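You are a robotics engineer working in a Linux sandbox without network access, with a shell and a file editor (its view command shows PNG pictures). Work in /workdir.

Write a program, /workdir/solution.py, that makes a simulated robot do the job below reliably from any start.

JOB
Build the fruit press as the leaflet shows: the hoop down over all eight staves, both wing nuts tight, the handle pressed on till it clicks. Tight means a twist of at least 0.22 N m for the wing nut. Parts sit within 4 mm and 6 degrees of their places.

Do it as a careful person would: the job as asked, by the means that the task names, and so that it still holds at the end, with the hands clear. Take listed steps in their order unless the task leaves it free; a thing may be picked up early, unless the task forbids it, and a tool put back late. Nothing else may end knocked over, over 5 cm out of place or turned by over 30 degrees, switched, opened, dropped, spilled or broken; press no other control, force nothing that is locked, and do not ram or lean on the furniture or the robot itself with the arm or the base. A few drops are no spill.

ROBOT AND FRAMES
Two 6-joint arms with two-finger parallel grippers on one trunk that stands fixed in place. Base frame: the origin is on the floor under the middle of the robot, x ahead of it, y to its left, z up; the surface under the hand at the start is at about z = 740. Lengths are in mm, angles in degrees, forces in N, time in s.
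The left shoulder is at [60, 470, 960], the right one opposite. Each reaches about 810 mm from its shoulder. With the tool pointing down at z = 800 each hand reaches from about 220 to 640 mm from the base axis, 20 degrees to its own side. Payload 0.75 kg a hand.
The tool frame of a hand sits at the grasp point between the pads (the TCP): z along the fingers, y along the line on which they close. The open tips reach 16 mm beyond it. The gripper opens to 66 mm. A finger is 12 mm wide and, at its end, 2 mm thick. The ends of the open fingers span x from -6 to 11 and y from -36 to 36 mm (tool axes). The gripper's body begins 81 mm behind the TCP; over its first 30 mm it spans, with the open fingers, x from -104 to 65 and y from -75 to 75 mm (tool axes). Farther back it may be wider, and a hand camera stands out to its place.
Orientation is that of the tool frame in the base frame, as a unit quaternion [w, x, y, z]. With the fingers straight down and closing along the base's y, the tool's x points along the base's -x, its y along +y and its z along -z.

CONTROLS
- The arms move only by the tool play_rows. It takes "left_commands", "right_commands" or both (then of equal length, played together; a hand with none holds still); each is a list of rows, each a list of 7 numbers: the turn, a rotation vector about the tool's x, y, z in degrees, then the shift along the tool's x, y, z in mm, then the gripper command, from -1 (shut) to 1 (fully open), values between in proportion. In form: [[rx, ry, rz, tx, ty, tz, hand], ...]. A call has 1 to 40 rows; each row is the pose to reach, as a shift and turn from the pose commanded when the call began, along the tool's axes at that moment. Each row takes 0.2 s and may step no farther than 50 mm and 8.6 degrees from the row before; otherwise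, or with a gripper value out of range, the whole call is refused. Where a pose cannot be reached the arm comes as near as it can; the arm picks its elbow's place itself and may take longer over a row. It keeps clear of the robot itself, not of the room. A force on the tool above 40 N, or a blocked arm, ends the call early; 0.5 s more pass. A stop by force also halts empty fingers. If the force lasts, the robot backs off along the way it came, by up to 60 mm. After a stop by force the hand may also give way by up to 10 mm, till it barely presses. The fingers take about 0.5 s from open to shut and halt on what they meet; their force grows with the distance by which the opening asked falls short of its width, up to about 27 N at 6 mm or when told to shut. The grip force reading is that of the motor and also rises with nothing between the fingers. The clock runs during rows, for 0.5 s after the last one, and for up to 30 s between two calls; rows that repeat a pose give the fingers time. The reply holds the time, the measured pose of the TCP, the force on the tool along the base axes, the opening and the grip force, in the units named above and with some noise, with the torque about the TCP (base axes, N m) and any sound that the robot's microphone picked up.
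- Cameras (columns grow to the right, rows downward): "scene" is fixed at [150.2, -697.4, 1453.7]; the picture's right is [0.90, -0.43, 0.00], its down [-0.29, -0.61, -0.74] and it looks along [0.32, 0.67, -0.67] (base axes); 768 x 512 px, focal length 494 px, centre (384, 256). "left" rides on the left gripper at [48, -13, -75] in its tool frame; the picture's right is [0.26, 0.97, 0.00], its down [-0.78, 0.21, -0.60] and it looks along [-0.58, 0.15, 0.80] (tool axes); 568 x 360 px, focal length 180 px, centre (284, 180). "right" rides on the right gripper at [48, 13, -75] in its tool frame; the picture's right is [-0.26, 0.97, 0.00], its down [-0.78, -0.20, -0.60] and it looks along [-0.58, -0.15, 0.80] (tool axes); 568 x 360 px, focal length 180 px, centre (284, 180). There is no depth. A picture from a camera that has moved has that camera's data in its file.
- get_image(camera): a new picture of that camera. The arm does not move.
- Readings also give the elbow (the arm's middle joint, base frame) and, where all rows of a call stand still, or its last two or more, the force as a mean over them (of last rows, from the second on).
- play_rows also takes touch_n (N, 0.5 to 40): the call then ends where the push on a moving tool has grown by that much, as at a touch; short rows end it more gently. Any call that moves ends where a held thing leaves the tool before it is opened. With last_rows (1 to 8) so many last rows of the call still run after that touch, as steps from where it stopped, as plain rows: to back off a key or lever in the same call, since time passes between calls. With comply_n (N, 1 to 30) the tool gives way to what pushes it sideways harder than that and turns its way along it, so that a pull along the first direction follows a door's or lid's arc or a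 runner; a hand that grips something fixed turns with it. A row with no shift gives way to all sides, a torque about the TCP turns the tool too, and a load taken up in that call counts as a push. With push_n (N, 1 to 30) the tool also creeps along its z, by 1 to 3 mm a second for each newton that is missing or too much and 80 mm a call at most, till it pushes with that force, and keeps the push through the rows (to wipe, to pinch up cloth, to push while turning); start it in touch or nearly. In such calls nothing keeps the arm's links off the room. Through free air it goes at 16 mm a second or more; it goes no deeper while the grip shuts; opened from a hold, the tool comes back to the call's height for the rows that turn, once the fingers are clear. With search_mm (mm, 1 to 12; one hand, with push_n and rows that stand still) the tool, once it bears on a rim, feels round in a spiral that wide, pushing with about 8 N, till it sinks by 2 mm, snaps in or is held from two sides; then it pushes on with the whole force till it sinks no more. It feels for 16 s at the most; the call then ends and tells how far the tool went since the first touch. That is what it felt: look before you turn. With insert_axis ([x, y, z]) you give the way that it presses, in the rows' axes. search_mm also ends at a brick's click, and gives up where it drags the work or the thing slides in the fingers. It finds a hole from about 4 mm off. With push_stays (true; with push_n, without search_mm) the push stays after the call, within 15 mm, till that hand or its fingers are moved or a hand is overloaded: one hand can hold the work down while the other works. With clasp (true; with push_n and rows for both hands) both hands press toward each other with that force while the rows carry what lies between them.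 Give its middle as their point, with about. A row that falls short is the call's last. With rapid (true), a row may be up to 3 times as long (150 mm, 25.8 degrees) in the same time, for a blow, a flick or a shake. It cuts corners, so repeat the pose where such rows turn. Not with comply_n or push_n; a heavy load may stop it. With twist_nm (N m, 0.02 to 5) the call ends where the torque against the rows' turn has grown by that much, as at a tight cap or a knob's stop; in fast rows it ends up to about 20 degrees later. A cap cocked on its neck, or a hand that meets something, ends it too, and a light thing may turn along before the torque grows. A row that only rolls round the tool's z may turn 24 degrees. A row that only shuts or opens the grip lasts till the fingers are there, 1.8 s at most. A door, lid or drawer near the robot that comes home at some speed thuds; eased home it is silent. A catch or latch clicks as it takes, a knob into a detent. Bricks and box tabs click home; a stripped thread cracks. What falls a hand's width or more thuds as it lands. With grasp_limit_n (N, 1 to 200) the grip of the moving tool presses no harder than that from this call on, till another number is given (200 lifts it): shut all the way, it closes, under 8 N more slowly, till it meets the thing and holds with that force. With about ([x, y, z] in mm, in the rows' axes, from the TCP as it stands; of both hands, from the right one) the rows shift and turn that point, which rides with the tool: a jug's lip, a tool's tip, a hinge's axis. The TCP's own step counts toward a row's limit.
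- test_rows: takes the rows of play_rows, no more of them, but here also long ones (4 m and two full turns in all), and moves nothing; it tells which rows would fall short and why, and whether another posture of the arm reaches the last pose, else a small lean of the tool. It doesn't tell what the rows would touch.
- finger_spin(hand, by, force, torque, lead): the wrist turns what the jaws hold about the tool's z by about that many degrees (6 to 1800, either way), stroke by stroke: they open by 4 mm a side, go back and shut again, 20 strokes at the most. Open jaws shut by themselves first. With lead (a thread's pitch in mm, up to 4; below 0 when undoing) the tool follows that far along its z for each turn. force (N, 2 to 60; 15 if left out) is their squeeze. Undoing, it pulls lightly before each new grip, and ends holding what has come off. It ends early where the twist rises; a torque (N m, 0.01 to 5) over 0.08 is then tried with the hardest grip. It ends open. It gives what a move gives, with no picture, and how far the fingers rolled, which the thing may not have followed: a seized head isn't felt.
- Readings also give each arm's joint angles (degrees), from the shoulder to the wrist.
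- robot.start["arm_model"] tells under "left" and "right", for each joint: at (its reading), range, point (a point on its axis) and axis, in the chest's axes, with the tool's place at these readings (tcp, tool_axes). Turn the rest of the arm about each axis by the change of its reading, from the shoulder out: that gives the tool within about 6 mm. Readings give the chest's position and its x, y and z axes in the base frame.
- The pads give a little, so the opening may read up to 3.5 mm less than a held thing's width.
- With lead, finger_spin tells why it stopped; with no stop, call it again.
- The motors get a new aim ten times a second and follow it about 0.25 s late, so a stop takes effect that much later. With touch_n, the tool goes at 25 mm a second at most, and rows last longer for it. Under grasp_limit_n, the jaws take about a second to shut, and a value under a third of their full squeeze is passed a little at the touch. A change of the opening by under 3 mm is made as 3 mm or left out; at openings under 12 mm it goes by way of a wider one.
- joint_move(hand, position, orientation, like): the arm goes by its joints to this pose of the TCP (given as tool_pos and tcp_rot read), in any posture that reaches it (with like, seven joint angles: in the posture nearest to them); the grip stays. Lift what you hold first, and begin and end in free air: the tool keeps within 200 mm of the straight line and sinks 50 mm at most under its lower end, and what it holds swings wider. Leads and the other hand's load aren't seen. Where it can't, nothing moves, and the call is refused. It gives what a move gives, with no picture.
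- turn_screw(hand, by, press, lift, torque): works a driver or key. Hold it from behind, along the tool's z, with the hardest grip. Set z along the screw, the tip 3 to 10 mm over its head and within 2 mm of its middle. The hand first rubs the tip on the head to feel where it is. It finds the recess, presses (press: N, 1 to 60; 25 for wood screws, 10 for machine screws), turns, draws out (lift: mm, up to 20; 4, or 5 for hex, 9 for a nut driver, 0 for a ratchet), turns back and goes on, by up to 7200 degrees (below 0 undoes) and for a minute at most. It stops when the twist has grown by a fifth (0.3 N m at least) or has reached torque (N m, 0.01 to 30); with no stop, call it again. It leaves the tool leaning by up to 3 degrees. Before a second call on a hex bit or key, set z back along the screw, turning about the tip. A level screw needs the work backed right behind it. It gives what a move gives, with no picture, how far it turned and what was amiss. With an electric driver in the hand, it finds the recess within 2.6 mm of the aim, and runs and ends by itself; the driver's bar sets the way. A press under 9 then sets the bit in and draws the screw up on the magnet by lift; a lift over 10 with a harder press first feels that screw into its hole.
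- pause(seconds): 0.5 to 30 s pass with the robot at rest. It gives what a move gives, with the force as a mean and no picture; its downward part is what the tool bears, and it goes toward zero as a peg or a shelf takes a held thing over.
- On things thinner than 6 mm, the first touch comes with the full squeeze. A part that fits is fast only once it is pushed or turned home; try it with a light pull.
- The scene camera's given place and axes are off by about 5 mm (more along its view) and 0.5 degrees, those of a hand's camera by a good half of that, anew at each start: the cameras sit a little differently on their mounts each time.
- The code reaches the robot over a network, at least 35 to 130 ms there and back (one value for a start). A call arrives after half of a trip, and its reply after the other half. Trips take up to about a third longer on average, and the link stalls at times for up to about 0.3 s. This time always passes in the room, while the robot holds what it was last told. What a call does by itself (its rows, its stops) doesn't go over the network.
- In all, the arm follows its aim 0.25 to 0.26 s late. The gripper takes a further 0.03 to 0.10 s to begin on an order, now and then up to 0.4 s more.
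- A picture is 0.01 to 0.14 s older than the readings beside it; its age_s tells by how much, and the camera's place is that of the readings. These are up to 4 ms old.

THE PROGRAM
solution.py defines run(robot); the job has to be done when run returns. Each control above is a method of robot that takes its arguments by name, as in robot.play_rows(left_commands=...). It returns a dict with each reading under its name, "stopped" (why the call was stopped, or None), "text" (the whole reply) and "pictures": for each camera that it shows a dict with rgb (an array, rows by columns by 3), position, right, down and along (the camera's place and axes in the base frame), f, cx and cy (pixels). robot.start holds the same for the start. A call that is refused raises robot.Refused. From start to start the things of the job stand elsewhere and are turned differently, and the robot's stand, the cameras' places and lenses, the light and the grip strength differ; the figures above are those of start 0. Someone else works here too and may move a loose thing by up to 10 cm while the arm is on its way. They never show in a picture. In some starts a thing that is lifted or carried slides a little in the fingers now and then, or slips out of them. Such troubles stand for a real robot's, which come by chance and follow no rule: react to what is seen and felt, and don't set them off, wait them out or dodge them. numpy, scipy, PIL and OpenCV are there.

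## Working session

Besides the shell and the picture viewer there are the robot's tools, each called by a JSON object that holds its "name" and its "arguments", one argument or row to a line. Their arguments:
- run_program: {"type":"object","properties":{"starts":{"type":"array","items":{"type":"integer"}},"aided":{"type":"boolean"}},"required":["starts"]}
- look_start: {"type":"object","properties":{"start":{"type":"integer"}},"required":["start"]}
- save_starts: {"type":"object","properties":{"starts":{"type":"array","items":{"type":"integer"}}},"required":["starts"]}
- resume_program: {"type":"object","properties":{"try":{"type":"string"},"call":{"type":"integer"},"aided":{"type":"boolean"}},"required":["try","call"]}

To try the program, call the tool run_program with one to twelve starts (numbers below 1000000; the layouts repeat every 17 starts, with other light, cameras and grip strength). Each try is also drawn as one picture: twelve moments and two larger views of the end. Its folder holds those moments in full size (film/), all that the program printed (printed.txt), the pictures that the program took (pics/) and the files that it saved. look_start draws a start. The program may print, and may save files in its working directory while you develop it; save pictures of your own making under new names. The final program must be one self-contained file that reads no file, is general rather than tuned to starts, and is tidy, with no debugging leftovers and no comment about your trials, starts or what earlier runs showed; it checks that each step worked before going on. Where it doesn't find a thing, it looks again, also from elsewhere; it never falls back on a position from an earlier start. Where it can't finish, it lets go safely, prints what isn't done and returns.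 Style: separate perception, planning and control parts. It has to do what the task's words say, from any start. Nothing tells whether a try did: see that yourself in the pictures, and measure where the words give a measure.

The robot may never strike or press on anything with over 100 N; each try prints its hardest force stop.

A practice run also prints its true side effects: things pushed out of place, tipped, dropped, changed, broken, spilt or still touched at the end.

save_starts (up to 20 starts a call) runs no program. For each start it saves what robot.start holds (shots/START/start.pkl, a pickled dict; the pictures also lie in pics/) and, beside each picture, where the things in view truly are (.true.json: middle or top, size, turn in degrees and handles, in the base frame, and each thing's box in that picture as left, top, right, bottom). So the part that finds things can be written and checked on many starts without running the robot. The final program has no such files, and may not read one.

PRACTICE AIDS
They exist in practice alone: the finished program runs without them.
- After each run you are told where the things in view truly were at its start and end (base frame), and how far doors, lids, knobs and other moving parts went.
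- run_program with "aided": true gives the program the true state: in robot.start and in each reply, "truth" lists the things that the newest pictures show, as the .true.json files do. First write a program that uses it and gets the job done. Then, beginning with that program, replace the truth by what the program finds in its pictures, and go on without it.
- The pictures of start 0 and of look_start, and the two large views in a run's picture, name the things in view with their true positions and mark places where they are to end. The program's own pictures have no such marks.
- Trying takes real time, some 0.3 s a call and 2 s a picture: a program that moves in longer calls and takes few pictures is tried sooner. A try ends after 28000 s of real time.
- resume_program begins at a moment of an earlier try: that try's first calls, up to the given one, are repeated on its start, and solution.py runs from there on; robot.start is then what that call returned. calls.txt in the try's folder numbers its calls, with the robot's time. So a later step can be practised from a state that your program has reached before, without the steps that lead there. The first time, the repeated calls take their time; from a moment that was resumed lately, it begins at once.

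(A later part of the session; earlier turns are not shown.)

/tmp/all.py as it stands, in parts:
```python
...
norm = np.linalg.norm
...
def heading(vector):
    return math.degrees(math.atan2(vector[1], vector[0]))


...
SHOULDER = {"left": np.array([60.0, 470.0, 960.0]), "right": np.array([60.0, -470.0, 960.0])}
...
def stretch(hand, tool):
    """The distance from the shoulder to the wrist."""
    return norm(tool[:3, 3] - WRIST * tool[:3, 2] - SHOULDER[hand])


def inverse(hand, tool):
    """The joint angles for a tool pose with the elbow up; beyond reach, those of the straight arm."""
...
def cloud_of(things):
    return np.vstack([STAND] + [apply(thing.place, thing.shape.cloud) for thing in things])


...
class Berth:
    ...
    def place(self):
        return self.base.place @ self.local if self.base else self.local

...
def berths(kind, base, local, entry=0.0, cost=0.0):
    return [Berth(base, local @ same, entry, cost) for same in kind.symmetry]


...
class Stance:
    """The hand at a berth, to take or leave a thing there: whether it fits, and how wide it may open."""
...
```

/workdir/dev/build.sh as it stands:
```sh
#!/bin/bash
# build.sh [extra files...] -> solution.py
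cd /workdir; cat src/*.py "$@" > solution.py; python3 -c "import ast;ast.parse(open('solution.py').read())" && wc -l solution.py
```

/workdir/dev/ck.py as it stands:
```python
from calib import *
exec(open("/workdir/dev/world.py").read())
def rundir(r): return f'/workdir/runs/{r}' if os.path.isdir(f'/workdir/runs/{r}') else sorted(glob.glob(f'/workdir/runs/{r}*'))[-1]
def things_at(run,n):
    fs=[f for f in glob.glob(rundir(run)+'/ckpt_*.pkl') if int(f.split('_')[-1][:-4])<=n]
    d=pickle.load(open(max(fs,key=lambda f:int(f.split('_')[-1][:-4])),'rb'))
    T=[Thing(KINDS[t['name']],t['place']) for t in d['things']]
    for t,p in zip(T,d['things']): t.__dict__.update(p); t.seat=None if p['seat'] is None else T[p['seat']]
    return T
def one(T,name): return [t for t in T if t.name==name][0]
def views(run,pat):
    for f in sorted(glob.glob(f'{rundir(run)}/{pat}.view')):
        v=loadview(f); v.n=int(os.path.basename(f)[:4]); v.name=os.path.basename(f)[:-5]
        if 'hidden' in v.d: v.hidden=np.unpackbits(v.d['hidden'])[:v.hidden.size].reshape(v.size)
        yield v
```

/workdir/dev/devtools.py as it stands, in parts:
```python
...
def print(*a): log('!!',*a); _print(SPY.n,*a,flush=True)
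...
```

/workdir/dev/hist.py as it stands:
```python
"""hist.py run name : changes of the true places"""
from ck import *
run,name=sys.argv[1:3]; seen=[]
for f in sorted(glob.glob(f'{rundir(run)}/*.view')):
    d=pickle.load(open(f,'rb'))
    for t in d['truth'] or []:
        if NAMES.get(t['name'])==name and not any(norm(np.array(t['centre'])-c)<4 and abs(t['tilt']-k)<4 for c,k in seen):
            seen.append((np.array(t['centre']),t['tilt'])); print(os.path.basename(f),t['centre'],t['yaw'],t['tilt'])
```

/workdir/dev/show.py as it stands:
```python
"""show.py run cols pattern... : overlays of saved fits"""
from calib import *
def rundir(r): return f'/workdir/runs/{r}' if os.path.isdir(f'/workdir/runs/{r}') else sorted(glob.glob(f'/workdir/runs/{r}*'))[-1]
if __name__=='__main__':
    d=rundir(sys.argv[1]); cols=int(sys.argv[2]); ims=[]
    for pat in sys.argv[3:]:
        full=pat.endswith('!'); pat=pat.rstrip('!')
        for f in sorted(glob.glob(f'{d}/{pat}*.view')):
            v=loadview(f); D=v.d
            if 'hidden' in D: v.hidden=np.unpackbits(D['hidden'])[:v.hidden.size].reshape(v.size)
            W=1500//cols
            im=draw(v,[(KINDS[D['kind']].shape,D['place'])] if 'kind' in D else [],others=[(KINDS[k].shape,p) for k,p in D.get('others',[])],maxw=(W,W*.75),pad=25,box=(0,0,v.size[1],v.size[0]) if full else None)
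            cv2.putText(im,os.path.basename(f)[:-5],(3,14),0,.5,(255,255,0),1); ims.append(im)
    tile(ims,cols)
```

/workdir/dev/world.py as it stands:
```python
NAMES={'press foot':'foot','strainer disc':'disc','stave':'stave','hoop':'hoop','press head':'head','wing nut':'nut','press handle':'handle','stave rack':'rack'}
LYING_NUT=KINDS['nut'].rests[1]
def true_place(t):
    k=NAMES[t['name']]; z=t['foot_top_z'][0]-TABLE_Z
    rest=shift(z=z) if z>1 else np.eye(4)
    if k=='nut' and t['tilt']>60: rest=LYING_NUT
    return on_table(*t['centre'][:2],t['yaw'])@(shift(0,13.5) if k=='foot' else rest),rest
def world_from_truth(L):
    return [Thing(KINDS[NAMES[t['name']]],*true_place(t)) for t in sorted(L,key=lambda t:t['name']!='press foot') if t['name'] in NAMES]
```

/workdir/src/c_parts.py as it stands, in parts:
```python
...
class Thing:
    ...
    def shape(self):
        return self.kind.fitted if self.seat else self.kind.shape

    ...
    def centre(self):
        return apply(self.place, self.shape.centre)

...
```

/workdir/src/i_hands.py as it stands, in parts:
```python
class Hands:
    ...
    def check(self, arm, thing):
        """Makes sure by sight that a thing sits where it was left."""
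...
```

```bash
cd /workdir; dev/build.sh dev/devtools.py; cd runs; for s in 3 7 4; do echo "##### $s"; grep -E "== |!!|find " 040_start$s/log.txt | cut -c1-230 | head -50; done
```

```text
2335 solution.py
##### 3
0 ===== STEP find_parts
27 find foot 12 (array([498.1, -11.3, 845.5]), 90, 0, [([456.0, -8.0, 845.0], -86.0, 0)])
27 find foot 12 (array([477.3,  -7. , 845.5]), 94, 0, [([456.0, -8.0, 845.0], -86.0, 0)])
27 find rack 12 (array([397.6, 198.4, 753. ]), 88, 0, [([392.0, 197.0, 753.0], -92.0, 0)])
27 find head 12 (array([ 631.2, -313.6,  800.5]), 83, 0, [([624.0, -315.0, 800.0], 83.0, 0)])
27 find hoop 12 (array([ 330. , -320.5,  749. ]), 0, 0, [([324.0, -318.0, 749.0], 105.0, 0)])
27 find handle 12 (array([591.2, 227.9, 751.5]), 177, 0, [([584.0, 225.0, 751.0], -4.0, 0)])
27 find nut 12 (array([ 467. , -228. ,  749.1]), -116, 90, [([461.0, -228.0, 749.0], -115.0, 90)])
27 find nut 12 (array([294.1,  50.2, 749.1]), 43, 90, [([287.0, 51.0, 749.0], 43.0, 90)])
27 find disc 12 (array([284.9, -72.8, 753. ]), 7, 0, [([278.0, -75.0, 753.0], 179.0, 0)])
27 ===== STEP lay_out_nuts
27 == GRASP nut left tips 75 0.0 cost 0.49 open 65 [294.1  50.2 749.1]
33 !! Trying again: the nut is not where it was.
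47 find nut 6 (array([335.3,  -3.7, 749.1]), 46, 90, [([330.0, -4.0, 749.0], 46.0, 90)])
47 == GRASP nut left sides 0 0.0 cost 1.5 open 41 [335.3  -3.7 749.1]
49 !! Trying again: the nut lies otherwise than it seemed.
51 == GRASP nut right tips 100 0.0 cost 0.59 open 57 [333.9  -3.7 749.5]
54 !! Trying again: the nut lies otherwise than it seemed.
56 == GRASP nut left sides 0 0.0 cost 2.56 open 41 [335.5  -2.  749.9]
59 !! Trying again: the nut lies otherwise than it seemed.
61 == GRASP nut right tips 100 0.0 cost 0.61 open 57 [333.8  -3.8 749.4]
64 !! Trying again: the nut lies otherwise than it seemed.
66 == GRASP nut left sides 0 0.0 cost 2.36 open 41 [335.   -2.1 750.1]
69 !! Trying again: the nut lies otherwise than it seemed.
71 == GRASP nut right tips 100 0.0 cost 0.57 open 57 [334.   -4.1 749.5]
74 !! Trying again: the nut lies otherwise than it seemed.
76 == GRASP nut left sides 0 0.0 cost 2.63 open 41 [335.4  -1.9 750. ]
79 !! Trying again: the nut lies otherwise than it seemed.
81 == GRASP nut right tips 100 0.0 cost 0.62 open 57 [333.9  -3.8 749.4]
84 !! Trying again: the nut lies otherwise than it seemed.
86 == GRASP nut left sides 0 0.0 cost 2.57 open 41 [335.3  -1.7 750.1]
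89 !! Trying again: the nut lies otherwise than it seemed.
91 !! Stopped, because the nut could not be put in its place. Not done: laying out the nuts, drawing the foot near, the strainer disc, the staves, the hoop, the head, the wing nuts, the handle.
##### 7
0 ===== STEP find_parts
27 find foot 12 (array([520.9, -67.1, 845.5]), 98, 0, [([494.0, -58.0, 845.0], -85.0, 0)])
27 find foot 12 (array([516.6, -47.5, 845.5]), 96, 0, [([494.0, -58.0, 845.0], -85.0, 0)])
27 find rack 12 (array([562.2, 215.9, 753. ]), 92, 0, [([559.0, 207.0, 753.0], -89.0, 0)])
27 find head 12 (array([ 639.8, -338.7,  800.5]), 113, 0, [([626.0, -346.0, 800.0], 112.0, 0)])
27 find hoop 12 (array([ 435.5, -454.4,  749. ]), 0, 0, [([419.0, -459.0, 749.0], 48.0, 0)])
27 find handle 12 (array([382.6, 251.6, 751.5]), 48, 0, [([377.0, 241.0, 751.0], 48.0, 0)])
27 find nut 12 (array([424.7, 143.6, 749.1]), 28, 90, [([419.0, 134.0, 749.0], 27.0, 90)])
27 find nut 12 (array([ 701.6, -116.8,  749.1]), 172, 90, [([692.0, -129.0, 749.0], 171.0, 90)])
27 find disc 12 (array([ 417.4, -263.4,  753. ]), 8, 0, [([408.0, -269.0, 753.0], 130.0, 0)])
27 ===== STEP lay_out_nuts
27 == GRASP nut left sides 20 0.0 cost 0.67 open 60 [424.7 143.6 749.1]
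43 !! Trying again: the fingers did not get the nut.
45 == GRASP nut left sides 0 0.0 cost 0.51 open 60 [421.2 143.2 748.9]
48 !! Trying again: the nut lies otherwise than it seemed.
50 == GRASP nut left sides 20 0.0 cost 0.8 open 41 [433.2 142.8 748.9]
52 !! Trying again: the nut lies otherwise than it seemed.
54 == GRASP nut left sides 30 0.0 cost 0.25 open 41 [430.2 143.8 750.1]
71 == LEAVE None cost 23.05 open 41 [319.7  64.  749.1]
88 == LEFT nut [319.4  86.9 749.1] -175 [([316.0, 81.0, 749.0], -176.0, 90)] foot [([494.0, -58.0, 845.0], -85.0, 0)]
88 == GRASP nut left rolled -45 0.0 cost 7.16 open 64 [319.4  86.9 749.1]
102 == LEAVE None cost 3.06 open 64 [425. 435. 740.]
118 == LEFT nut [427.  435.4 751. ] -96 [([427.0, 424.0, 751.0], -97.0, 0)] foot [([494.0, -58.0, 845.0], -85.0, 0)]
118 ===== STEP draw_foot
118 == GRASP foot left rim 10 0.0 cost 6.22 open 13 [516.5 -47.9 845.5]
180 == LEFT foot [395.3  18.7 845.5] 93 [([376.0, 12.0, 845.0], -88.0, 0)] foot [([376.0, 12.0, 845.0], -88.0, 0)]
180 == GRASP foot right rim 10 0.0 cost 5.2 open 13 [395.3  18.7 845.5]
220 == LEFT foot [376.4  -0.3 845.5] 92 [([357.0, -8.0, 845.0], -89.0, 0)] foot [([357.0, -8.0, 845.0], -89.0, 0)]
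220 ===== STEP fit_disc
220 == GRASP disc right knob 10 0.0 cost 0.8 open 38 [ 417.4 -263.4  753. ]
225 !! Trying again: the disc is not where it was.
239 find disc 6 (array([ 459.8, -182. ,  753. ]), 0, 0, [([453.0, -190.0, 753.0], 133.0, 0)])
239 == GRASP disc right knob 10 0.0 cost 0.78 open 38 [ 459.8 -182.   753. ]
253 == LEAVE foot cost 0.81 open 38 [376.4  -0.3 789.8]
274 == LEFT disc [375.7  -0.9 802.1] 62 [([372.0, -7.0, 803.0], 149.0, 0)] foot [([357.0, -8.0, 845.0], -89.0, 0)]
274 ===== STEP fit_staves
274 == GRASP stave left edges 25 0.0 cost 0.21 open 58 [636.1 253.2 801.5]
289 == LEAVE foot cost 0.96 open 58 [377.7 -56.  788.9]
310 == LEFT stave [379.  -55.1 839.1] -178 [([371.0, -63.0, 840.0], -179.0, 0)] foot [([357.0, -8.0, 845.0], -89.0, 0)]
310 == GRASP stave left edges 30 0.0 cost 0.47 open 58 [637.3 187.1 800.1]
325 == LEAVE foot cost 1.48 open 58 [432.3   1.9 789.1]
347 == LEFT stave [431.6   4.2 838.8] -88 [([425.0, -7.0, 840.0], -89.0, 0)] foot [([357.0, -8.0, 845.0], -89.0, 0)]
347 == GRASP stave left edges 15 0.0 cost 0.38 open 58 [587.  185.2 801. ]
361 == LEAVE foot cost 0.27 open 58 [321.4   0.7 788.6]
382 == LEFT stave [321.8   0.3 839. ] -88 [([315.0, -8.0, 840.0], -89.0, 0)] foot [([357.0, -8.0, 845.0], -89.0, 0)]
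382 == GRASP stave left edges 5 0.0 cost 0.19 open 58 [584.5 255.5 800.8]
396 == LEAVE foot cost 0.46 open 58 [375.4  57.5 789.4]
419 == LEFT stave [372.1  57.1 838.9] 2 [([369.0, 47.0, 840.0], 1.0, 0)] foot [([357.0, -8.0, 845.0], -89.0, 0)]
419 == GRASP stave left faces 15 0.0 cost 0.11 open 34 [536.6 184.1 800.4]
438 == LEAVE foot cost 5.39 open 34 [336.1 -38.3 788.8]
##### 4
0 ===== STEP find_parts
27 find foot 12 (array([511.1,  -8.5, 845.5]), 88, 0, [([495.0, -9.0, 845.0], -92.0, 0)])
27 find foot 12 (array([507.6,  -6.7, 845.5]), 88, 0, [([495.0, -9.0, 845.0], -92.0, 0)])
27 find rack 12 (array([526. , 259.7, 753. ]), 88, 0, [([529.0, 260.0, 753.0], -92.0, 0)])
27 find head 12 (array([ 558.1, -280. ,  800.5]), 133, 0, [([558.0, -281.0, 800.0], 133.0, 0)])
27 find hoop 12 (array([ 347.8, -416.9,  749. ]), 0, 0, [([348.0, -414.0, 749.0], -89.0, 0)])
27 find handle 12 (array([665. , 116.4, 751.5]), 171, 0, [([668.0, 113.0, 751.0], 172.0, 0)])
27 find nut 12 (array([419.7, 152.7, 749.1]), 138, 90, [([423.0, 152.0, 749.0], 138.0, 90)])
27 find nut 12 (array([364.7, 231.9, 749.1]), 169, 90, [([368.0, 231.0, 749.0], 169.0, 90)])
27 find disc 12 (array([ 316.6, -213.7,  753. ]), -1, 0, [([319.0, -209.0, 753.0], -127.0, 0)])
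27 ===== STEP lay_out_nuts
27 == GRASP nut left tips -125 0.0 cost 0.93 open 65 [364.7 231.9 749.1]
43 == LEAVE None cost 12.97 open 65 [320.3 109.  749.1]
59 == LEFT nut [322.6 119.1 749.1] 178 [([327.0, 119.0, 749.0], -178.0, 90)] foot [([495.0, -9.0, 845.0], -92.0, 0)]
59 == GRASP nut left tips -45 0.0 cost 3.69 open 65 [322.6 119.1 749.1]
61 !! Trying again: the nut lies otherwise than it seemed.
63 == GRASP nut left rolled 45 0.0 cost 4.37 open 50 [322.5 122.8 749.9]
77 == LEAVE None cost 4.03 open 64 [335. 255. 740.]
93 == LEFT nut [334.5 253.4 751. ] 15 [([341.0, 253.0, 751.0], -165.0, 0)] foot [([495.0, -9.0, 845.0], -92.0, 0)]
93 == GRASP nut left tips -110 0.0 cost 0.6 open 65 [419.7 152.7 749.1]
109 == LEAVE None cost 15.19 open 65 [319.5 -49.  749.1]
125 == LEFT nut [323.  -63.  749.1] 5 [([330.0, -64.0, 749.0], 3.0, 90)] foot [([495.0, -9.0, 845.0], -92.0, 0)]
125 == GRASP nut right tips -45 0.0 cost 3.39 open 65 [323.  -63.  749.1]
128 !! Trying again: the nut lies otherwise than it seemed.
130 == GRASP nut right rolled -45 0.0 cost 5.13 open 47 [330.2 -62.2 749.2]
145 == LEAVE None cost 5.35 open 64 [ 425. -285.  740.]
```

```bash
cd /workdir/runs; sed -n '/^47 == GRASP/,/^61 ==/p' 040_start3/log.txt | cut -c1-200; echo; sed -n '/^27 == GRASP/,/^54 ==/p' 040_start7/log.txt | cut -c1-200; echo;  sed -n '/^59 == GRASP/,/^63 ==/p' 040_start4/log.txt | cut -c1-200
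```

```text
47 == GRASP nut left sides 0 0.0 cost 1.5 open 41 [335.3  -3.7 749.1]
49 track nut 0.77 92 moved [-1.7  0.1  1.6] [-0.3 -0.   0.2]
49 track nut 0.81 77 moved [-1.4 -0.   0.4] [-0.1 -0.1 -2.5]
49 track nut 0.68 91 moved [-2.1 -0.4 -0.9] [-0.  -0.1 -2. ]
49 track nut 0.35 89 moved [-0.1  1.3  0.6] [ 0.  -0.  -5.6]
49 !! Trying again: the nut lies otherwise than it seemed.
51   step to [310.7 -24.4 832.6] miss [1.5 0.8 1.2] F [-0.3 -0.4 -4.5] gap 41.0
51 checkpoint
51 == GRASP nut right tips 100 0.0 cost 0.59 open 57 [333.9  -3.7 749.5]
54 track nut 0.63 88 moved [ 1.7  0.2 -0.9] [ 0.1 -0.1 -1.5]
54 track nut 0.69 96 moved [1.5 1.7 0.9] [-0.2  0.1  3.7]
54 track nut 0.47 98 moved [ 0.8 -0.1 -0.2] [-0.  -0.1 -2.3]
54 track nut 0.37 93 moved [ 1.8  1.4 -0.2] [ 0.  -0.1 -2.1]
54 !! Trying again: the nut lies otherwise than it seemed.
56   step to [325.1   5.4 836.9] miss [ 1.1 -1.2  0.5] F [ 1.2  1.  -2.9] gap 57.0
56 checkpoint
56 == GRASP nut left sides 0 0.0 cost 2.56 open 41 [335.5  -2.  749.9]
59 track nut 0.75 92 moved [-2.  -1.7  0.5] [-0.1 -0.1 -1. ]
59 track nut 0.79 76 moved [-1.7 -1.8  0.3] [-0.1 -0.1 -3.9]
59 track nut 0.66 90 moved [-2.4 -2.2 -1.1] [-0.1 -0.1 -3.5]
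59 track nut 0.36 88 moved [-0.2 -0.5  0.4] [-0.  -0.  -7.6]
59 !! Trying again: the nut lies otherwise than it seemed.
61   step to [310.9 -22.7 832.8] miss [ 1.7 -0.6  4.1] F [-1.2  4.4 -0.9] gap 41.0
61 checkpoint
61 == GRASP nut right tips 100 0.0 cost 0.61 open 57 [333.8  -3.8 749.4]

27 == GRASP nut left sides 20 0.0 cost 0.67 open 60 [424.7 143.6 749.1]
30 track nut 0.73 100 moved [-3.4 -0.4 -0.1] [ 0.   0.  -0.3]
30 track nut 0.58 93 moved [-3.7  0.4 -1.5] [ -0.    0.2 -10.4]
30 track nut 0.45 91 moved [-3.1  0.2  0.2] [-0.  -0.2  8.2]
30 track nut 0.55 78 moved [-3.1  2.9 -0.3] [-0.1 -0.  -0.3]
31   step to [416.6 133.3 767.7] miss [ 0.7 -1.9  1.9] F [ 1.1 -1.   2.2] gap 60.0
32 track nut 0.74 115 moved [-0.1 -0.  -0.1] [-0.   0.   0.1]
32 track nut 0.47 110 moved [-0.6  0.2 -0.9] [  0.    0.3 -12.2]
32 track nut 0.43 102 moved [ 0.6  1.3 -0.3] [-0.1 -0.2 10.1]
32 track nut 0.49 103 moved [-0.4  3.3 -0.4] [-0.1  0.   4. ]
33   step to [418.  138.1 753.5] miss [ 0.2 -0.4  0.8] F [-1.3  1.   1.7] gap 60.0
34   step to [418.3 139.2 750.3] miss [-0.2 -0.1  0.5] F [-0.1  0.8  1.4] gap 60.0
35   step to [418.6 140.3 747.2] miss [-0.7  1.  -0.7] F [-0.2  0.6  1.9] gap 60.0
36   step to [419.  141.4 744.1] miss [-1.3 -0.2 -1.6] F [ 0.3 -0.2  1.2] gap 60.0
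37   step to [419.  141.4 744.1] miss [ 0.9 -0.6  0.8] F [ 3.5 -5.4 -2.6] gap 60.0
39   grip 0 12.2
41   grip 60 60.3
42   step to [417.7 133.5 765.9] miss [ 0.3 -0.   1.4] F [-0.7  1.7 -3.3] gap 60.3
43   step to [414.3 122.9 797. ] miss [-0.4 -0.2 -0. ] F [-0.2 -0.1 -3.3] gap 60.3
43 !! Trying again: the fingers did not get the nut.
45   step to [410.  109.  834.5] miss [0.3 1.2 0.5] F [ 0.4 -0.2 -2.4] gap 60.3
45 checkpoint
45 == GRASP nut left sides 0 0.0 cost 0.51 open 60 [421.2 143.2 748.9]
48 track nut 0.74 85 moved [11.9 -0.4  0.1] [-0.1  0.  14.9]
48 track nut 0.51 97 moved [12.1  0.5 -0.9] [ 0.   0.2 16.3]
48 track nut 0.72 97 moved [12.2  0.3  0.8] [ 0.  -0.2  9.1]
48 track nut 0.38 96 moved [12.8 -0.7 -0.2] [-0.1 -0.1  8.2]
48 !! Trying again: the nut lies otherwise than it seemed.
50   step to [419.2 138.3 840.7] miss [ 1.1 -0.2  1.8] F [ 2.2 -1.7 -1.7] gap 60.3
50 checkpoint
50 == GRASP nut left sides 20 0.0 cost 0.8 open 41 [433.2 142.8 748.9]
52 track nut 0.41 96 moved [-1.1  2.7  0.8] [ 0.1 -0.1 -4.3]
52 track nut 0.44 97 moved [0.3 5.9 0.3] [0.2 0.1 0.3]
52 track nut 0.53 88 moved [-3.  1.  1.] [ 0.3 -0.3 -3.5]
52 track nut 0.24 93 moved [-2.6 -0.9 -0.5] [-0.   0.   3.1]
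52 !! Trying again: the nut lies otherwise than it seemed.
54   step to [408.2 122.8 834. ] miss [0.3 0.7 0.3] F [ 0.5 -0.3 -3.5] gap 41.2
54 checkpoint
54 == GRASP nut left sides 30 0.0 cost 0.25 open 41 [430.2 143.8 750.1]

59 == GRASP nut left tips -45 0.0 cost 3.69 open 65 [322.6 119.1 749.1]
61 track nut 0.41 103 moved [-0.4  0.7 -0.6] [0.  0.  4.4]
61 track nut 0.61 102 moved [-0.1  3.7  0.8] [-0.2 -0.5 -1.4]
61 track nut 0.3 98 moved [-0.9  0.9 -0.5] [0.  0.  8.4]
61 track nut 0.28 93 moved [-2.7  0.3 -0.5] [0.1 0.  1.6]
61 !! Trying again: the nut lies otherwise than it seemed.
63   step to [326.6 185.3 813. ] miss [ 1.7 -0.3 -1.3] F [ 2.8 -3.2 -4.4] gap 65.4
63 checkpoint
63 == GRASP nut left rolled 45 0.0 cost 4.37 open 50 [322.5 122.8 749.9]
```

```bash
cd /workdir/dev; python3 show.py 040_start3 4 0049_nut 0054_nut 0059_nut 0064_nut; ls ../runs/040_start3/00{49,54}*
```

```text
../runs/040_start3/0049_nut.view
../runs/040_start3/0054_nut.view
```

View /workdir/v/a.png

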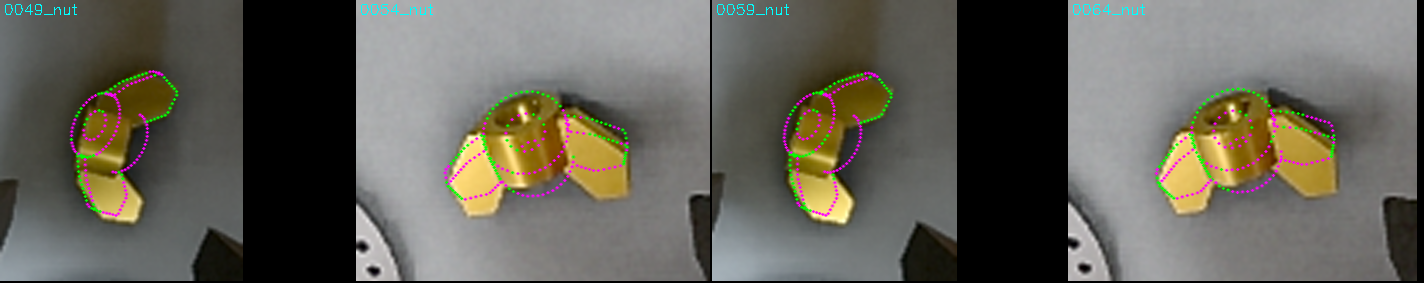

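```bash
cd /workdir/runs; for s in 7 8 10; do echo "##### $s"; grep -E "== |!!|find " 040_start$s/log.txt | grep -vE "stave|find (foot|rack|head|hoop) 12" | cut -c1-170 | tail -n +4 | head -60; done
```

```text
##### 7
27 find nut 12 (array([ 701.6, -116.8,  749.1]), 172, 90, [([692.0, -129.0, 749.0], 171.0, 90)])
27 find disc 12 (array([ 417.4, -263.4,  753. ]), 8, 0, [([408.0, -269.0, 753.0], 130.0, 0)])
27 ===== STEP lay_out_nuts
27 == GRASP nut left sides 20 0.0 cost 0.67 open 60 [424.7 143.6 749.1]
43 !! Trying again: the fingers did not get the nut.
45 == GRASP nut left sides 0 0.0 cost 0.51 open 60 [421.2 143.2 748.9]
48 !! Trying again: the nut lies otherwise than it seemed.
50 == GRASP nut left sides 20 0.0 cost 0.8 open 41 [433.2 142.8 748.9]
52 !! Trying again: the nut lies otherwise than it seemed.
54 == GRASP nut left sides 30 0.0 cost 0.25 open 41 [430.2 143.8 750.1]
71 == LEAVE None cost 23.05 open 41 [319.7  64.  749.1]
88 == LEFT nut [319.4  86.9 749.1] -175 [([316.0, 81.0, 749.0], -176.0, 90)] foot [([494.0, -58.0, 845.0], -85.0, 0)]
88 == GRASP nut left rolled -45 0.0 cost 7.16 open 64 [319.4  86.9 749.1]
102 == LEAVE None cost 3.06 open 64 [425. 435. 740.]
118 == LEFT nut [427.  435.4 751. ] -96 [([427.0, 424.0, 751.0], -97.0, 0)] foot [([494.0, -58.0, 845.0], -85.0, 0)]
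118 ===== STEP draw_foot
118 == GRASP foot left rim 10 0.0 cost 6.22 open 13 [516.5 -47.9 845.5]
180 == LEFT foot [395.3  18.7 845.5] 93 [([376.0, 12.0, 845.0], -88.0, 0)] foot [([376.0, 12.0, 845.0], -88.0, 0)]
180 == GRASP foot right rim 10 0.0 cost 5.2 open 13 [395.3  18.7 845.5]
220 == LEFT foot [376.4  -0.3 845.5] 92 [([357.0, -8.0, 845.0], -89.0, 0)] foot [([357.0, -8.0, 845.0], -89.0, 0)]
220 ===== STEP fit_disc
220 == GRASP disc right knob 10 0.0 cost 0.8 open 38 [ 417.4 -263.4  753. ]
225 !! Trying again: the disc is not where it was.
239 find disc 6 (array([ 459.8, -182. ,  753. ]), 0, 0, [([453.0, -190.0, 753.0], 133.0, 0)])
239 == GRASP disc right knob 10 0.0 cost 0.78 open 38 [ 459.8 -182.   753. ]
253 == LEAVE foot cost 0.81 open 38 [376.4  -0.3 789.8]
274 == LEFT disc [375.7  -0.9 802.1] 62 [([372.0, -7.0, 803.0], 149.0, 0)] foot [([357.0, -8.0, 845.0], -89.0, 0)]
289 == LEAVE foot cost 0.96 open 58 [377.7 -56.  788.9]
325 == LEAVE foot cost 1.48 open 58 [432.3   1.9 789.1]
361 == LEAVE foot cost 0.27 open 58 [321.4   0.7 788.6]
396 == LEAVE foot cost 0.46 open 58 [375.4  57.5 789.4]
438 == LEAVE foot cost 5.39 open 34 [336.1 -38.3 788.8]
477 == LEAVE foot cost 0.11 open 34 [418.  -37.2 789. ]
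513 == LEAVE foot cost 0.24 open 34 [337.9 -41.3 789.1]
547 == LEAVE foot cost 0.11 open 34 [415.8  40.7 788.6]
583 == LEAVE foot cost 0.01 open 34 [337.4  38.6 789.7]
606 ===== STEP fit_hoop
606 == GRASP hoop right wall 0 0.0 cost 0.0 open 42 [ 435.5 -454.4  749. ]
622 == LEAVE foot cost 0.04 open 42 [375.6   2.  874. ]
644 == LEFT hoop [376.1  -0.9 883.2] -155 [([371.0, -7.0, 885.0], -107.0, 0)] foot [([357.0, -8.0, 845.0], -89.0, 0)]
644 ===== STEP fit_head
644 == GRASP head right along 20 0.0 cost 1.11 open 39 [ 639.8 -338.7  800.5]
659 == LEAVE foot cost 1.56 open 39 [376.1  -0.8 875.7]
689 == LEFT head [376.5  -0.6 935.3] -88 [([371.0, -7.0, 935.0], 91.0, 0)] foot [([357.0, -8.0, 845.0], -89.0, 0)]
689 ===== STEP fit_nuts
689 == GRASP nut left tips 0 0.0 cost 0.03 open 65 [427.  435.4 751. ]
704 == LEAVE foot cost 0.0 open 65 [372.9 100.  945.2]
722 == LEFT nut [372.5  98.9 956.8] 132 [([368.0, 92.0, 957.0], 131.0, 0)] foot [([357.0, -8.0, 845.0], -89.0, 0)]
846 !! Stopped, because the nut cannot be brought to its place. Not done: the wing nuts, the handle.
##### 8
27 find nut 12 (array([264.2, -65.5, 749.1]), 61, 90, [([265.0, -65.0, 749.0], 60.0, 90)])
27 find disc 12 (array([ 301.8, -268.9,  753. ]), 7, 0, [([300.0, -268.0, 753.0], -74.0, 0)])
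27 ===== STEP lay_out_nuts
27 == GRASP nut right tips -95 0.0 cost 0.51 open 65 [264.2 -65.5 749.1]
41 == LEAVE None cost 13.38 open 65 [299.8  24.9 749.1]
58 == LEFT nut [291.6  34.2 749.1] -115 [([293.0, 33.0, 749.0], -119.0, 90)] foot [([441.0, -72.0, 845.0], -170.0, 0)]
58 == GRASP nut left tips -70 0.0 cost 1.34 open 65 [291.6  34.2 749.1]
61 !! Trying again: the nut lies otherwise than it seemed.
63 == GRASP nut left rolled -65 0.0 cost 3.78 open 50 [289.5  33.9 750.7]
81 == LEAVE None cost 5.6 open 64 [425. 375. 740.]
99 == LEFT nut [426.3 373.7 751. ] -108 [([431.0, 370.0, 751.0], -108.0, 0)] foot [([441.0, -72.0, 845.0], -170.0, 0)]
99 == GRASP nut right tips 50 0.0 cost 2.75 open 65 [ 271.6 -164.9  749.1]
114 == LEAVE None cost 4.53 open 65 [ 410. -315.  740.]
129 == LEFT nut [ 408.7 -312.3  751. ] 150 [([409.0, -314.0, 751.0], -32.0, 0)] foot [([441.0, -72.0, 845.0], -170.0, 0)]
129 ===== STEP draw_foot
129 == GRASP foot right rim 20 0.0 cost 7.65 open 13 [443.6 -83.2 845.5]
176 == LEFT foot [395.1 -94.7 845.5] -14 [([399.0, -84.0, 845.0], 166.0, 0)] foot [([399.0, -84.0, 845.0], 166.0, 0)]
176 == GRASP foot right rim -20 0.0 cost 4.84 open 13 [395.1 -94.7 845.5]
219 == LEFT foot [384.5 -49.9 845.5] -34 [([392.0, -40.0, 845.0], 146.0, 0)] foot [([392.0, -40.0, 845.0], 146.0, 0)]
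219 == GRASP foot left rim 10 0.0 cost 4.73 open 13 [384.5 -49.9 845.5]
258 == LEFT foot [357.7 -23.5 845.5] -56 [([369.0, -17.0, 845.0], 123.0, 0)] foot [([369.0, -17.0, 845.0], 123.0, 0)]
258 ===== STEP fit_disc
258 == GRASP disc right knob 10 0.0 cost 0.83 open 38 [ 301.8 -268.9  753. ]
273 == LEAVE foot cost 0.81 open 38 [357.7 -23.5 789.8]
295 == LEFT disc [357.8 -22.7 803.2] 49 [([360.0, -24.0, 803.0], 178.0, 0)] foot [([369.0, -17.0, 845.0], 123.0, 0)]
310 == LEAVE foot cost 1.25 open 58 [388.6 -68.4 790. ]
344 == LEAVE foot cost 0.22 open 34 [311.4 -52.8 789.6]
380 == LEAVE foot cost 0.28 open 34 [403.4   8.1 789.9]
417 == LEAVE foot cost 2.11 open 26 [326.4  23.6 789.6]
455 == LEAVE foot cost 2.22 open 34 [345.8 -77.4 789.2]
491 == LEAVE foot cost 1.63 open 34 [410.7 -32.2 789.6]
529 == LEAVE foot cost 0.28 open 34 [302.7 -11.5 789.6]
568 == LEAVE rack cost 5.56 open 58 [495.3 187.3 751.7]
605 == LEAVE foot cost 0.05 open 34 [367.1  32.2 789.8]
625 ===== STEP fit_hoop
625 == GRASP hoop right wall 10 0.0 cost 0.17 open 42 [ 305.3 -427.8  749. ]
640 == LEAVE foot cost 0.07 open 42 [357.  -22.5 874.8]
664 == LEFT hoop [358.2 -22.2 883.6] 146 [([359.0, -23.0, 885.0], 82.0, 0)] foot [([369.0, -17.0, 845.0], 123.0, 0)]
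664 ===== STEP fit_head
664 == GRASP head right along 10 0.0 cost 0.91 open 39 [ 537.6 -421.   800.5]
681 == LEAVE foot cost 1.13 open 39 [358.2 -22.2 876.1]
696 == NOT IN head [[ 1.8  1.2 27.4]
731 == LEFT head [358.7 -23.  936.4] -56 [([358.0, -23.0, 935.0], -57.0, 0)] foot [([369.0, -17.0, 845.0], 123.0, 0)]
731 ===== STEP fit_nuts
731 == GRASP nut right tips 0 0.0 cost 0.0 open 65 [ 408.7 -312.3  751. ]
745 == LEAVE foot cost 0.44 open 65 [ 414.9 -106.7  945.3]
764 == LEFT nut [ 413.2 -107.6  957.1] -176 [([413.0, -108.0, 957.0], -176.0, 0)] foot [([369.0, -17.0, 845.0], 123.0, 0)]
883 == GRASP nut left tips 0 0.0 cost 0.0 open 65 [426.3 373.7 751. ]
899 == LEAVE foot cost 0.0 open 65 [300.2  59.3 945.9]
921 == LEFT nut [301.3  61.1 957. ] -76 [([303.0, 59.0, 957.0], -77.0, 0)] foot [([369.0, -17.0, 845.0], 123.0, 0)]
1031 ===== STEP fit_handle
1031 == GRASP handle left hub 40 0.0 cost 0.99 open 50 [333.3 164.2 751.5]
1046 == LEAVE head cost 7.28 open 50 [357.  -23.2 984.3]
##### 10
27 find nut 12 (array([276.9, -34.6, 749.1]), 47, 90, [([402.0, 375.0, 749.0], 133.0, 90)])
27 find disc 12 (array([ 294.1, -167.6,  753. ]), 0, 0, [([293.0, -161.0, 753.0], 17.0, 0)])
27 ===== STEP lay_out_nuts
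27 == GRASP nut left tips -40 0.0 cost 2.16 open 65 [410.9 371.1 749.1]
30 !! Trying again: the nut is not where it was.
44 find nut 6 (array([432.2, 448.2, 749.1]), 135, 90, [([426.0, 451.0, 749.0], 136.0, 90)])
44 == GRASP nut left rolled -45 0.0 cost 4.2 open 64 [432.2 448.2 749.1]
59 !! Trying again: the fingers did not get the nut.
61 == GRASP nut left rolled 45 0.0 cost 4.29 open 47 [433.2 447.9 748.2]
64 !! Trying again: the nut is not where it was.
78 find nut 6 (array([409.3, 428.5, 749.1]), 20, 90, [([404.0, 431.0, 749.0], 24.0, 90)])
78 == GRASP nut left rolled -45 0.0 cost 4.13 open 64 [409.3 428.5 749.1]
93 !! Trying again: the fingers did not get the nut.
95 == GRASP nut left rolled -65 0.0 cost 4.69 open 47 [408.2 426.4 748.6]
97 !! Trying again: the nut is not where it was.
111 find nut 6 (array([387.7, 480.5, 751. ]), 59, 0, [([381.0, 483.0, 751.0], 60.0, 0)])
111 == GRASP nut left tips -5 0.0 cost 0.02 open 65 [387.7 480.5 751. ]
126 == LEAVE None cost 0.02 open 65 [410. 375. 740.]
142 == LEFT nut [411.5 375.  751. ] -105 [([406.0, 378.0, 751.0], 75.0, 0)] foot [([486.0, -39.0, 845.0], -87.0, 0)]
142 == GRASP nut right tips -65 0.0 cost 0.94 open 65 [276.9 -34.6 749.1]
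158 == LEAVE None cost 5.43 open 65 [ 395. -525.  740.]
176 == LEFT nut [ 395.4 -524.7  751. ] -101 [([400.0, -521.0, 751.0], -100.0, 0)] foot [([486.0, -39.0, 845.0], -87.0, 0)]
176 ===== STEP draw_foot
176 == GRASP disc right knob 0 0.0 cost 0.64 open 38 [ 294.1 -167.6  753. ]
190 == LEAVE None cost 3.28 open 38 [ 485. -270.  740.]
209 == LEFT disc [ 487.8 -269.   753. ] -65 [([488.0, -264.0, 753.0], -94.0, 0)] foot [([486.0, -39.0, 845.0], -87.0, 0)]
209 == GRASP foot right rim 20 0.0 cost 7.3 open 13 [502.8 -44.3 845.5]
266 == LEFT foot [374.9 -97.3 845.5] 105 [([359.0, -94.0, 845.0], -74.0, 0)] foot [([359.0, -94.0, 845.0], -74.0, 0)]
266 == GRASP foot left rim 0 0.0 cost 5.38 open 13 [374.9 -97.3 845.5]
314 == LEFT foot [350.3 -22.1 845.5] 98 [([335.0, -19.0, 845.0], -81.0, 0)] foot [([335.0, -19.0, 845.0], -81.0, 0)]
314 ===== STEP fit_disc
314 == GRASP disc right knob 0 0.0 cost 0.64 open 38 [ 487.8 -269.   753. ]
329 == LEAVE foot cost 0.68 open 38 [350.3 -22.1 789.8]
351 == LEFT disc [350.7 -23.1 802.9] 54 [([349.0, -16.0, 803.0], 11.0, 0)] foot [([335.0, -19.0, 845.0], -81.0, 0)]
369 == LEAVE foot cost 1.31 open 58 [359.  -77.8 790.2]
406 == LEAVE foot cost 0.5 open 34 [406.2 -12.3 790.4]
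442 == LEAVE foot cost 0.07 open 34 [296.8 -28.8 790.8]
478 == LEAVE foot cost 1.01 open 58 [343.7  32.7 790.2]
515 == LEAVE foot cost 5.08 open 34 [304.4  12.6 790.4]
551 == LEAVE foot cost 0.05 open 34 [394.3 -52.6 790.2]
588 == LEAVE foot cost 0.51 open 34 [317.9 -66.8 790.3]
624 == LEAVE foot cost 0.11 open 34 [384.8  23.8 790.1]
659 == LEAVE foot cost 0.02 open 34 [307.1  12.7 790.4]
683 ===== STEP fit_hoop
683 == GRASP hoop right wall 0 0.0 cost 0.06 open 42 [ 338.6 -338.3  749. ]
701 == LEAVE foot cost 0.04 open 42 [350.1 -19.9 875.8]
717 == NOT IN hoop [[ 1.1  3.4 12.2]]
738 == NOT IN hoop [[ 2.   1.2 11.7]]
756 == NOT IN hoop [[ 1.  -1.5 11.7]]
774 == NOT IN hoop [[ 2.2  0.8 11.8]]
792 == NOT IN hoop [[ 1.1  3.9 11.4]]
811 == NOT IN hoop [[-0.   2.3 12.1]]
815 !! Trying again: the hoop does not go in.
817 == LEAVE None cost 0.86 open 42 [ 410. -270.  740.]
834 == LEFT hoop [ 413.4 -268.2  749. ] 30 [([414.0, -263.0, 749.0], 94.0, 0)] foot [([335.0, -19.0, 845.0], -81.0, 0)]
834 == GRASP hoop right wall 0 0.0 cost 0.0 open 42 [ 413.4 -268.2  749. ]
848 == LEAVE foot cost 2.04 open 42 [353.  -21.9 874.7]
870 == LEFT hoop [351.7 -20.9 883.8] -149 [([350.0, -15.0, 885.0], 5.0, 0)] foot [([335.0, -19.0, 845.0], -81.0, 0)]
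870 ===== STEP fit_head
870 == GRASP head right along 10 0.0 cost 0.91 open 39 [ 601.3 -343.5  800.5]
```

```bash
cd /workdir/runs; sed -n '/^44 == GRASP/,/^64 !!/p' 040_start10/log.txt | cut -c1-150;  sed -n '/^78 == GRASP/,/^97 !!/p' 040_start10/log.txt | cut -c1-150; cd ../dev; python3 hist.py 040_start10 nut | head -20
```

```text
44 == GRASP nut left rolled -45 0.0 cost 4.2 open 64 [432.2 448.2 749.1]
46 track nut 0.61 99 moved [ 1.3 -0.2 -0.3] [-0.4 -0.3 -5. ]
46 track nut 0.4 100 moved [ 0.4 -0.5 -0.5] [ 0.1  0.1 17.2]
46 track nut 0.3 87 moved [-3.1  0.2 -0.7] [ 0.1  0.1 34.7]
46 track nut 0.32 103 moved [ 1.3 -0.1 -1.4] [ 0.1 -0.  -7.7]
47   step to [445.5 458.2 760.4] miss [3.2 2.6 2.1] F [1.4 1.  0.7] gap 65.9
48   step to [445.5 458.2 760.4] miss [0.3 0.3 0.2] F [0.1 0.9 2.1] gap 65.9
49 track nut 0.61 119 moved [-0.4 -0.2 -0.6] [-0.1 -0.1  0.2]
49 track nut 0.41 117 moved [-1.5 -1.2 -1.3] [ 0.1 -0.   6.1]
49 track nut 0.32 118 moved [-1.3 -0.8 -1.1] [ 0.1 -0.   7.4]
49 track nut 0.27 119 moved [-2.  -1.6 -2.7] [ 0.1 -0.1  0.1]
50   step to [437.  451.1 749.3] miss [1.1 1.2 1.6] F [ 6.   1.1 -3. ] gap 65.9
51   step to [435.2 449.6 746.9] miss [-2.4  0.2 -1.9] F [-1.5  0.3  3.5] gap 65.9
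52   step to [433.5 448.  744.5] miss [-1.5  1.3  0.4] F [-0.6  1.3  4.6] gap 65.9
53   step to [431.7 446.5 742.2] miss [0.4 3.  2.7] F [-0.5  3.   7.8] gap 65.9
55   grip 0 0.0
57   grip 64 63.6
58   step to [446.4 459.5 760.7] miss [-0.1 -1.2 -1.6] F [-3.2 -0.4 -2.1] gap 63.7
59   step to [463.9 474.7 784.2] miss [-0.8 -1.6 -1. ] F [-6.9 -1.6  0.6] gap 63.7
59 !! Trying again: the fingers did not get the nut.
61   step to [485.1 491.6 812.3] miss [-0.4 -1.2  0.2] F [-8.7 -2.3  2.1] gap 63.7
61 checkpoint
61 == GRASP nut left rolled 45 0.0 cost 4.29 open 47 [433.2 447.9 748.2]
64 track nut 0.22 95 moved [-19.7  -8.2   1.3] [  0.6   0.3 -35.2]
64 track nut 0.18 106 moved [-13.7 -11.3   0. ] [-0.   0.1 28.3]
64 track nut 0.25 95 moved [ -8.3 -10.5   0.1] [-0.  0. 74.]
64 track nut 0.21 82 moved [-18.   -6.8   0.6] [ -0.    0.  -12.3]
64 !! Trying again: the nut is not where it was.
78 == GRASP nut left rolled -45 0.0 cost 4.13 open 64 [409.3 428.5 749.1]
80 track nut 0.62 101 moved [-0.7 -2.1 -0.2] [-0.1  0.4 -3.3]
80 track nut 0.42 104 moved [-0.3 -0.8 -0.6] [ 0.  -0.1 14.3]
80 track nut 0.35 102 moved [-0.3 -1.  -0.5] [-0.  -0.1  9.1]
80 track nut 0.31 95 moved [ 1.8 -4.2 -0.3] [-0.  -0.   3.7]
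81   step to [413.2 411.5 760.5] miss [ 1.8 -2.5  2.3] F [ 0.9 -1.2  1.4] gap 63.7
82   step to [413.2 411.5 760.5] miss [ 0.8 -1.3  0.1] F [ 0.9 -1.2  2. ] gap 63.7
83 track nut 0.6 119 moved [-0.4  0.  -0.3] [-0.2  0.2  0.1]
83 track nut 0.44 118 moved [-0.5  0.7 -0.7] [-0.1 -0.1  7.3]
83 track nut 0.36 119 moved [-0.4  0.5 -0.6] [-0.1 -0.1  7. ]
83 track nut 0.27 120 moved [-1.   1.1 -2.6] [-0.2 -0.   4.9]
84   step to [409.7 421.6 749.7] miss [ 0.5 -1.1  0.7] F [ 2.2 -1.1  1.8] gap 63.7
85   step to [409.  423.8 747.3] miss [-0.1  0.4  0.7] F [ 1.  -0.8  1.7] gap 63.7
86   step to [408.2 426.1 745. ] miss [ 0.1 -0.5  0.3] F [ 2.  -3.2  4.2] gap 63.6
87   step to [407.5 428.3 742.6] miss [ 1.  -2.8  2.4] F [ 1.9 -5.   9.2] gap 63.3
89   grip 0 0.0
91   grip 64 63.6
92   step to [415.6 408.8 760.9] miss [ 0.6  1.  -0.4] F [-1.1  0.5 -3.2] gap 63.6
93   step to [422.2 386.9 784.6] miss [ 0.6 -0.2  0.7] F [-1.3  0.8 -3. ] gap 63.6
93 !! Trying again: the fingers did not get the nut.
95   step to [431.7 359.4 813.9] miss [0.5 0.8 0.6] F [-0.6  0.8 -2.7] gap 63.6
95 checkpoint
95 == GRASP nut left rolled -65 0.0 cost 4.69 open 47 [408.2 426.4 748.6]
97 track nut 0.21 79 moved [-22.5  33.1   2.5] [ 0.5 -0.5 15.5]
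97 track nut 0.18 77 moved [-15.3  42.7   1.7] [ 0.2  0.1 20.9]
97 track nut 0.14 80 moved [-12.   35.3   1.6] [  0.1   0.1 -39. ]
97 track nut 0.11 78 moved [-17.6  36.2   2.1] [ 0.2  0.1 -3.8]
97 !! Trying again: the nut is not where it was.
0004_look.view [402.0, 375.0, 749.0] 133.0 90
0030_nut.view [273.0, -30.0, 749.0] 48.0 90
0030_nut.view [424.0, 449.0, 749.0] 137.0 90
0064_nut.view [404.0, 431.0, 749.0] 24.0 90
0097_nut.view [381.0, 483.0, 751.0] 60.0 0
0127_held_nut.view [379.0, 482.0, 781.0] 60.0 0
0129_held_nut.view [405.0, 378.0, 782.0] 75.0 0
0132_held_nut.view [406.0, 378.0, 762.0] 76.0 1
0142_nut.view [406.0, 378.0, 751.0] 75.0 0
0159_held_nut.view [272.0, -30.0, 779.0] 48.0 90
0161_held_nut.view [396.0, -520.0, 783.0] -99.0 22
0164_held_nut.view [396.0, -521.0, 762.0] -99.0 23
0176_nut.view [400.0, -521.0, 751.0] -100.0 0
0928_held_nut.view [365.0, 280.0, 983.0] -38.0 1
0930_foot.view [331.0, 85.0, 985.0] -61.0 1
0933_foot.view [334.0, 81.0, 970.0] -61.0 0
0939_foot.view [333.0, 82.0, 957.0] -61.0 0
1010_spun.view [333.0, 82.0, 953.0] -160.0 0
1087_held_nut.view [398.0, -520.0, 780.0] -100.0 0
1089_held_nut.view [365.0, -119.0, 988.0] -121.0 1
```

```bash
cd /workdir/runs; for r in 040_start*; do echo "## $r"; grep -A40 -E "== GRASP nut" $r/log.txt | grep -E "== GRASP nut|grip 0|did not get" | cut -c1-90 | tr '\n' ';' | sed 's/== GRASP nut//g; s/cost [0-9.]* //g; s/\[[^]]*\]//g'; echo; done
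```

```text
## 040_start0
27  right tips 75 0.0 open 65 ;38   grip 0 40.7;
## 040_start10
27  left tips -40 0.0 open 65 ;44  left rolled -45 0.0 open 64 ;55   grip 0 0.0;59 !! Trying again: the fingers did not get the nut.;61  left rolled 45 0.0 open 47 ;78  left rolled -45 0.0 open 64 ;89   grip 0 0.0;93 !! Trying again: the fingers did not get the nut.;95  left rolled -65 0.0 open 47 ;111  left tips -5 0.0 open 65 ;123   grip 0 40.5;142  right tips -65 0.0 open 65 ;155   grip 0 40.5;909  left tips 0 0.0 open 65 ;922   grip 0 40.5;1071  right tips 0 0.0 open 65 ;1083   grip 0 40.5;
## 040_start11
27  left tips -60 0.0 open 65 ;39   grip 0 40.6;58  right tips -70 0.0 open 65 ;71   grip 0 40.6;
## 040_start13
27  left tips -65 0.0 open 65 ;40   grip 0 40.5;61  right tips -70 0.0 open 65 ;75   grip 0 40.5;745  left tips 0 0.0 open 65 ;758   grip 0 40.5;900  right tips 0 0.0 open 65 ;915   grip 0 40.5;
## 040_start2
27  left tips 75 0.0 open 65 ;39   grip 0 40.5;59  right tips 75 0.0 open 65 ;72   grip 0 40.5;669  left tips 0 0.0 open 65 ;681   grip 0 40.5;829  right tips 0 0.0 open 65 ;841   grip 0 40.5;
## 040_start3
27  left tips 75 0.0 open 65 ;47  left sides 0 0.0 open 41 ;51  right tips 100 0.0 open 57 ;56  left sides 0 0.0 open 41 ;61  right tips 100 0.0 open 57 ;66  left sides 0 0.0 open 41 ;71  right tips 100 0.0 open 57 ;76  left sides 0 0.0 open 41 ;81  right tips 100 0.0 open 57 ;86  left sides 0 0.0 open 41 ;
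## 040_start4
27  left tips -125 0.0 open 65 ;40   grip 0 40.5;59  left tips -45 0.0 open 65 ;63  left rolled 45 0.0 open 50 ;74   grip 0 39.6;93  left tips -110 0.0 open 65 ;106   grip 0 40.5;125  right tips -45 0.0 open 65 ;130  right rolled -45 0.0 open 47 ;142   grip 0 39.3;
## 040_start5
27  left tips -70 0.0 open 65 ;40   grip 0 40.8;59  right tips 70 0.0 open 65 ;73   grip 0 40.8;
## 040_start6
27  left tips -100 0.0 open 65 ;40   grip 0 40.6;61  left rolled -45 0.0 open 64 ;72   grip 0 39.8;91  right tips -60 0.0 open 65 ;105   grip 0 40.6;760  left tips 0 0.0 open 65 ;772   grip 0 40.6;920  right tips 5 0.0 open 65 ;932   grip 0 40.6;951  right tips 0 0.0 open 65 ;963   grip 0 40.6;
## 040_start7
27  left sides 20 0.0 open 60 ;39   grip 0 12.2;43 !! Trying again: the fingers did not get the nut.;45  left sides 0 0.0 open 60 ;50  left sides 20 0.0 open 41 ;54  left sides 30 0.0 open 41 ;68   grip 0 13.3;88  left rolled -45 0.0 open 64 ;99   grip 0 39.7;689  left tips 0 0.0 open 65 ;701   grip 0 40.6;
## 040_start8
27  right tips -95 0.0 open 65 ;38   grip 0 40.7;58  left tips -70 0.0 open 65 ;63  left rolled -65 0.0 open 50 ;78   grip 0 39.5;99  right tips 50 0.0 open 65 ;111   grip 0 40.7;731  right tips 0 0.0 open 65 ;742   grip 0 40.7;883  left tips 0 0.0 open 65 ;896   grip 0 40.7;
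## 040_start9
27  left tips -45 0.0 open 65 ;39   grip 0 40.4;58  right tips -65 0.0 open 65 ;74   grip 0 40.4;839  left tips 0 0.0 open 65 ;852   grip 0 40.4;991  right tips 0 0.0 open 65 ;1004   grip 0 40.4;
```

```bash
cd /workdir/dev; cat > t_far.py <<'E'
from ck import *
T=things_at('040_start7',846); nut=[t for t in T if t.name=='nut' and not t.seat][0]
print(nut.centre, nut.place[:3,:3], norm(nut.centre[:2]-SHOULDER['right'][:2]), heading(nut.centre-SHOULDER['right']))
around=cloud_of([t for t in T if t is not nut])
for t in T: print(t.name,t.centre) if t.name!='stave' else 0
for g in nut.kind.grasps:
  for b in berths(nut.kind,None,nut.place):
    s=Stance('right',g,b,True)
    if hasattr(s,'tools'):
        print(g.name,g.width,g.lean,round(s.cost,1),[round(stretch('right',t)) for t in s.tools],inverse('right',s.tool),inverse('right',s.tools[1])[[1,4]], s.check(around,nut.shape.cloud).cost if np.isfinite(s.cost) else '')
E
python3 t_far.py; grep -m1 errors ../runs/040_start7/log.txt; grep errors ../runs/040_start7/log.txt | tail -1
```

```text
[ 701.56 -116.76  749.1 ] [[-0.99 -0.    0.14]
 [ 0.14 -0.    0.99]
 [ 0.    1.    0.  ]] 732.382215617875 28.836849033609464
foot [375.36  -2.   845.36]
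rack [558.16 218.66 751.97]
head [378.01   0.37 936.52]
hoop [375.38  -1.96 883.66]
handle [382.62 251.61 751.5 ]
nut [373.92  99.83 950.46]
nut [ 701.56 -116.76  749.1 ]
disc [375.35  -2.04 802.66]
sides 36 45 inf [595, 592, 576, 554] [ 26.74  73.56  33.41  14.77  29.29 -20.17] [69.62 31.05] 
sides 36 50 inf [584, 581, 563, 539] [ 26.52  70.59  42.31  24.78  19.23 -30.27] [66.64 20.97] 
sides 36 55 inf [575, 571, 553, 527] [ 26.31  69.25  48.19  47.48  11.78 -52.99] [65.18 13.11] 
27 errors {'left': array([-0.2,  0.4,  0.2, -2.3, -0.6,  1.4, -0.5,  2.2,  4. ,  0.1,  1.3, -0.1]), 'right': array([-0.5,  0.4, -0.4,  3.3, -2.8,  1.8,  0.5, -2.2,  1.8,  0.8,  1.6, -0.6])}
27 errors {'left': array([-0.2,  0.4,  0.2, -2.3, -0.5,  1.4, -0.5,  2.1,  4.1,  0.2,  1.3, -0.1]), 'right': array([-0.5,  0.4, -0.5,  3.3, -2.7,  1.8,  0.5, -2.1,  2. ,  0.9,  1.6, -0.6])}
```

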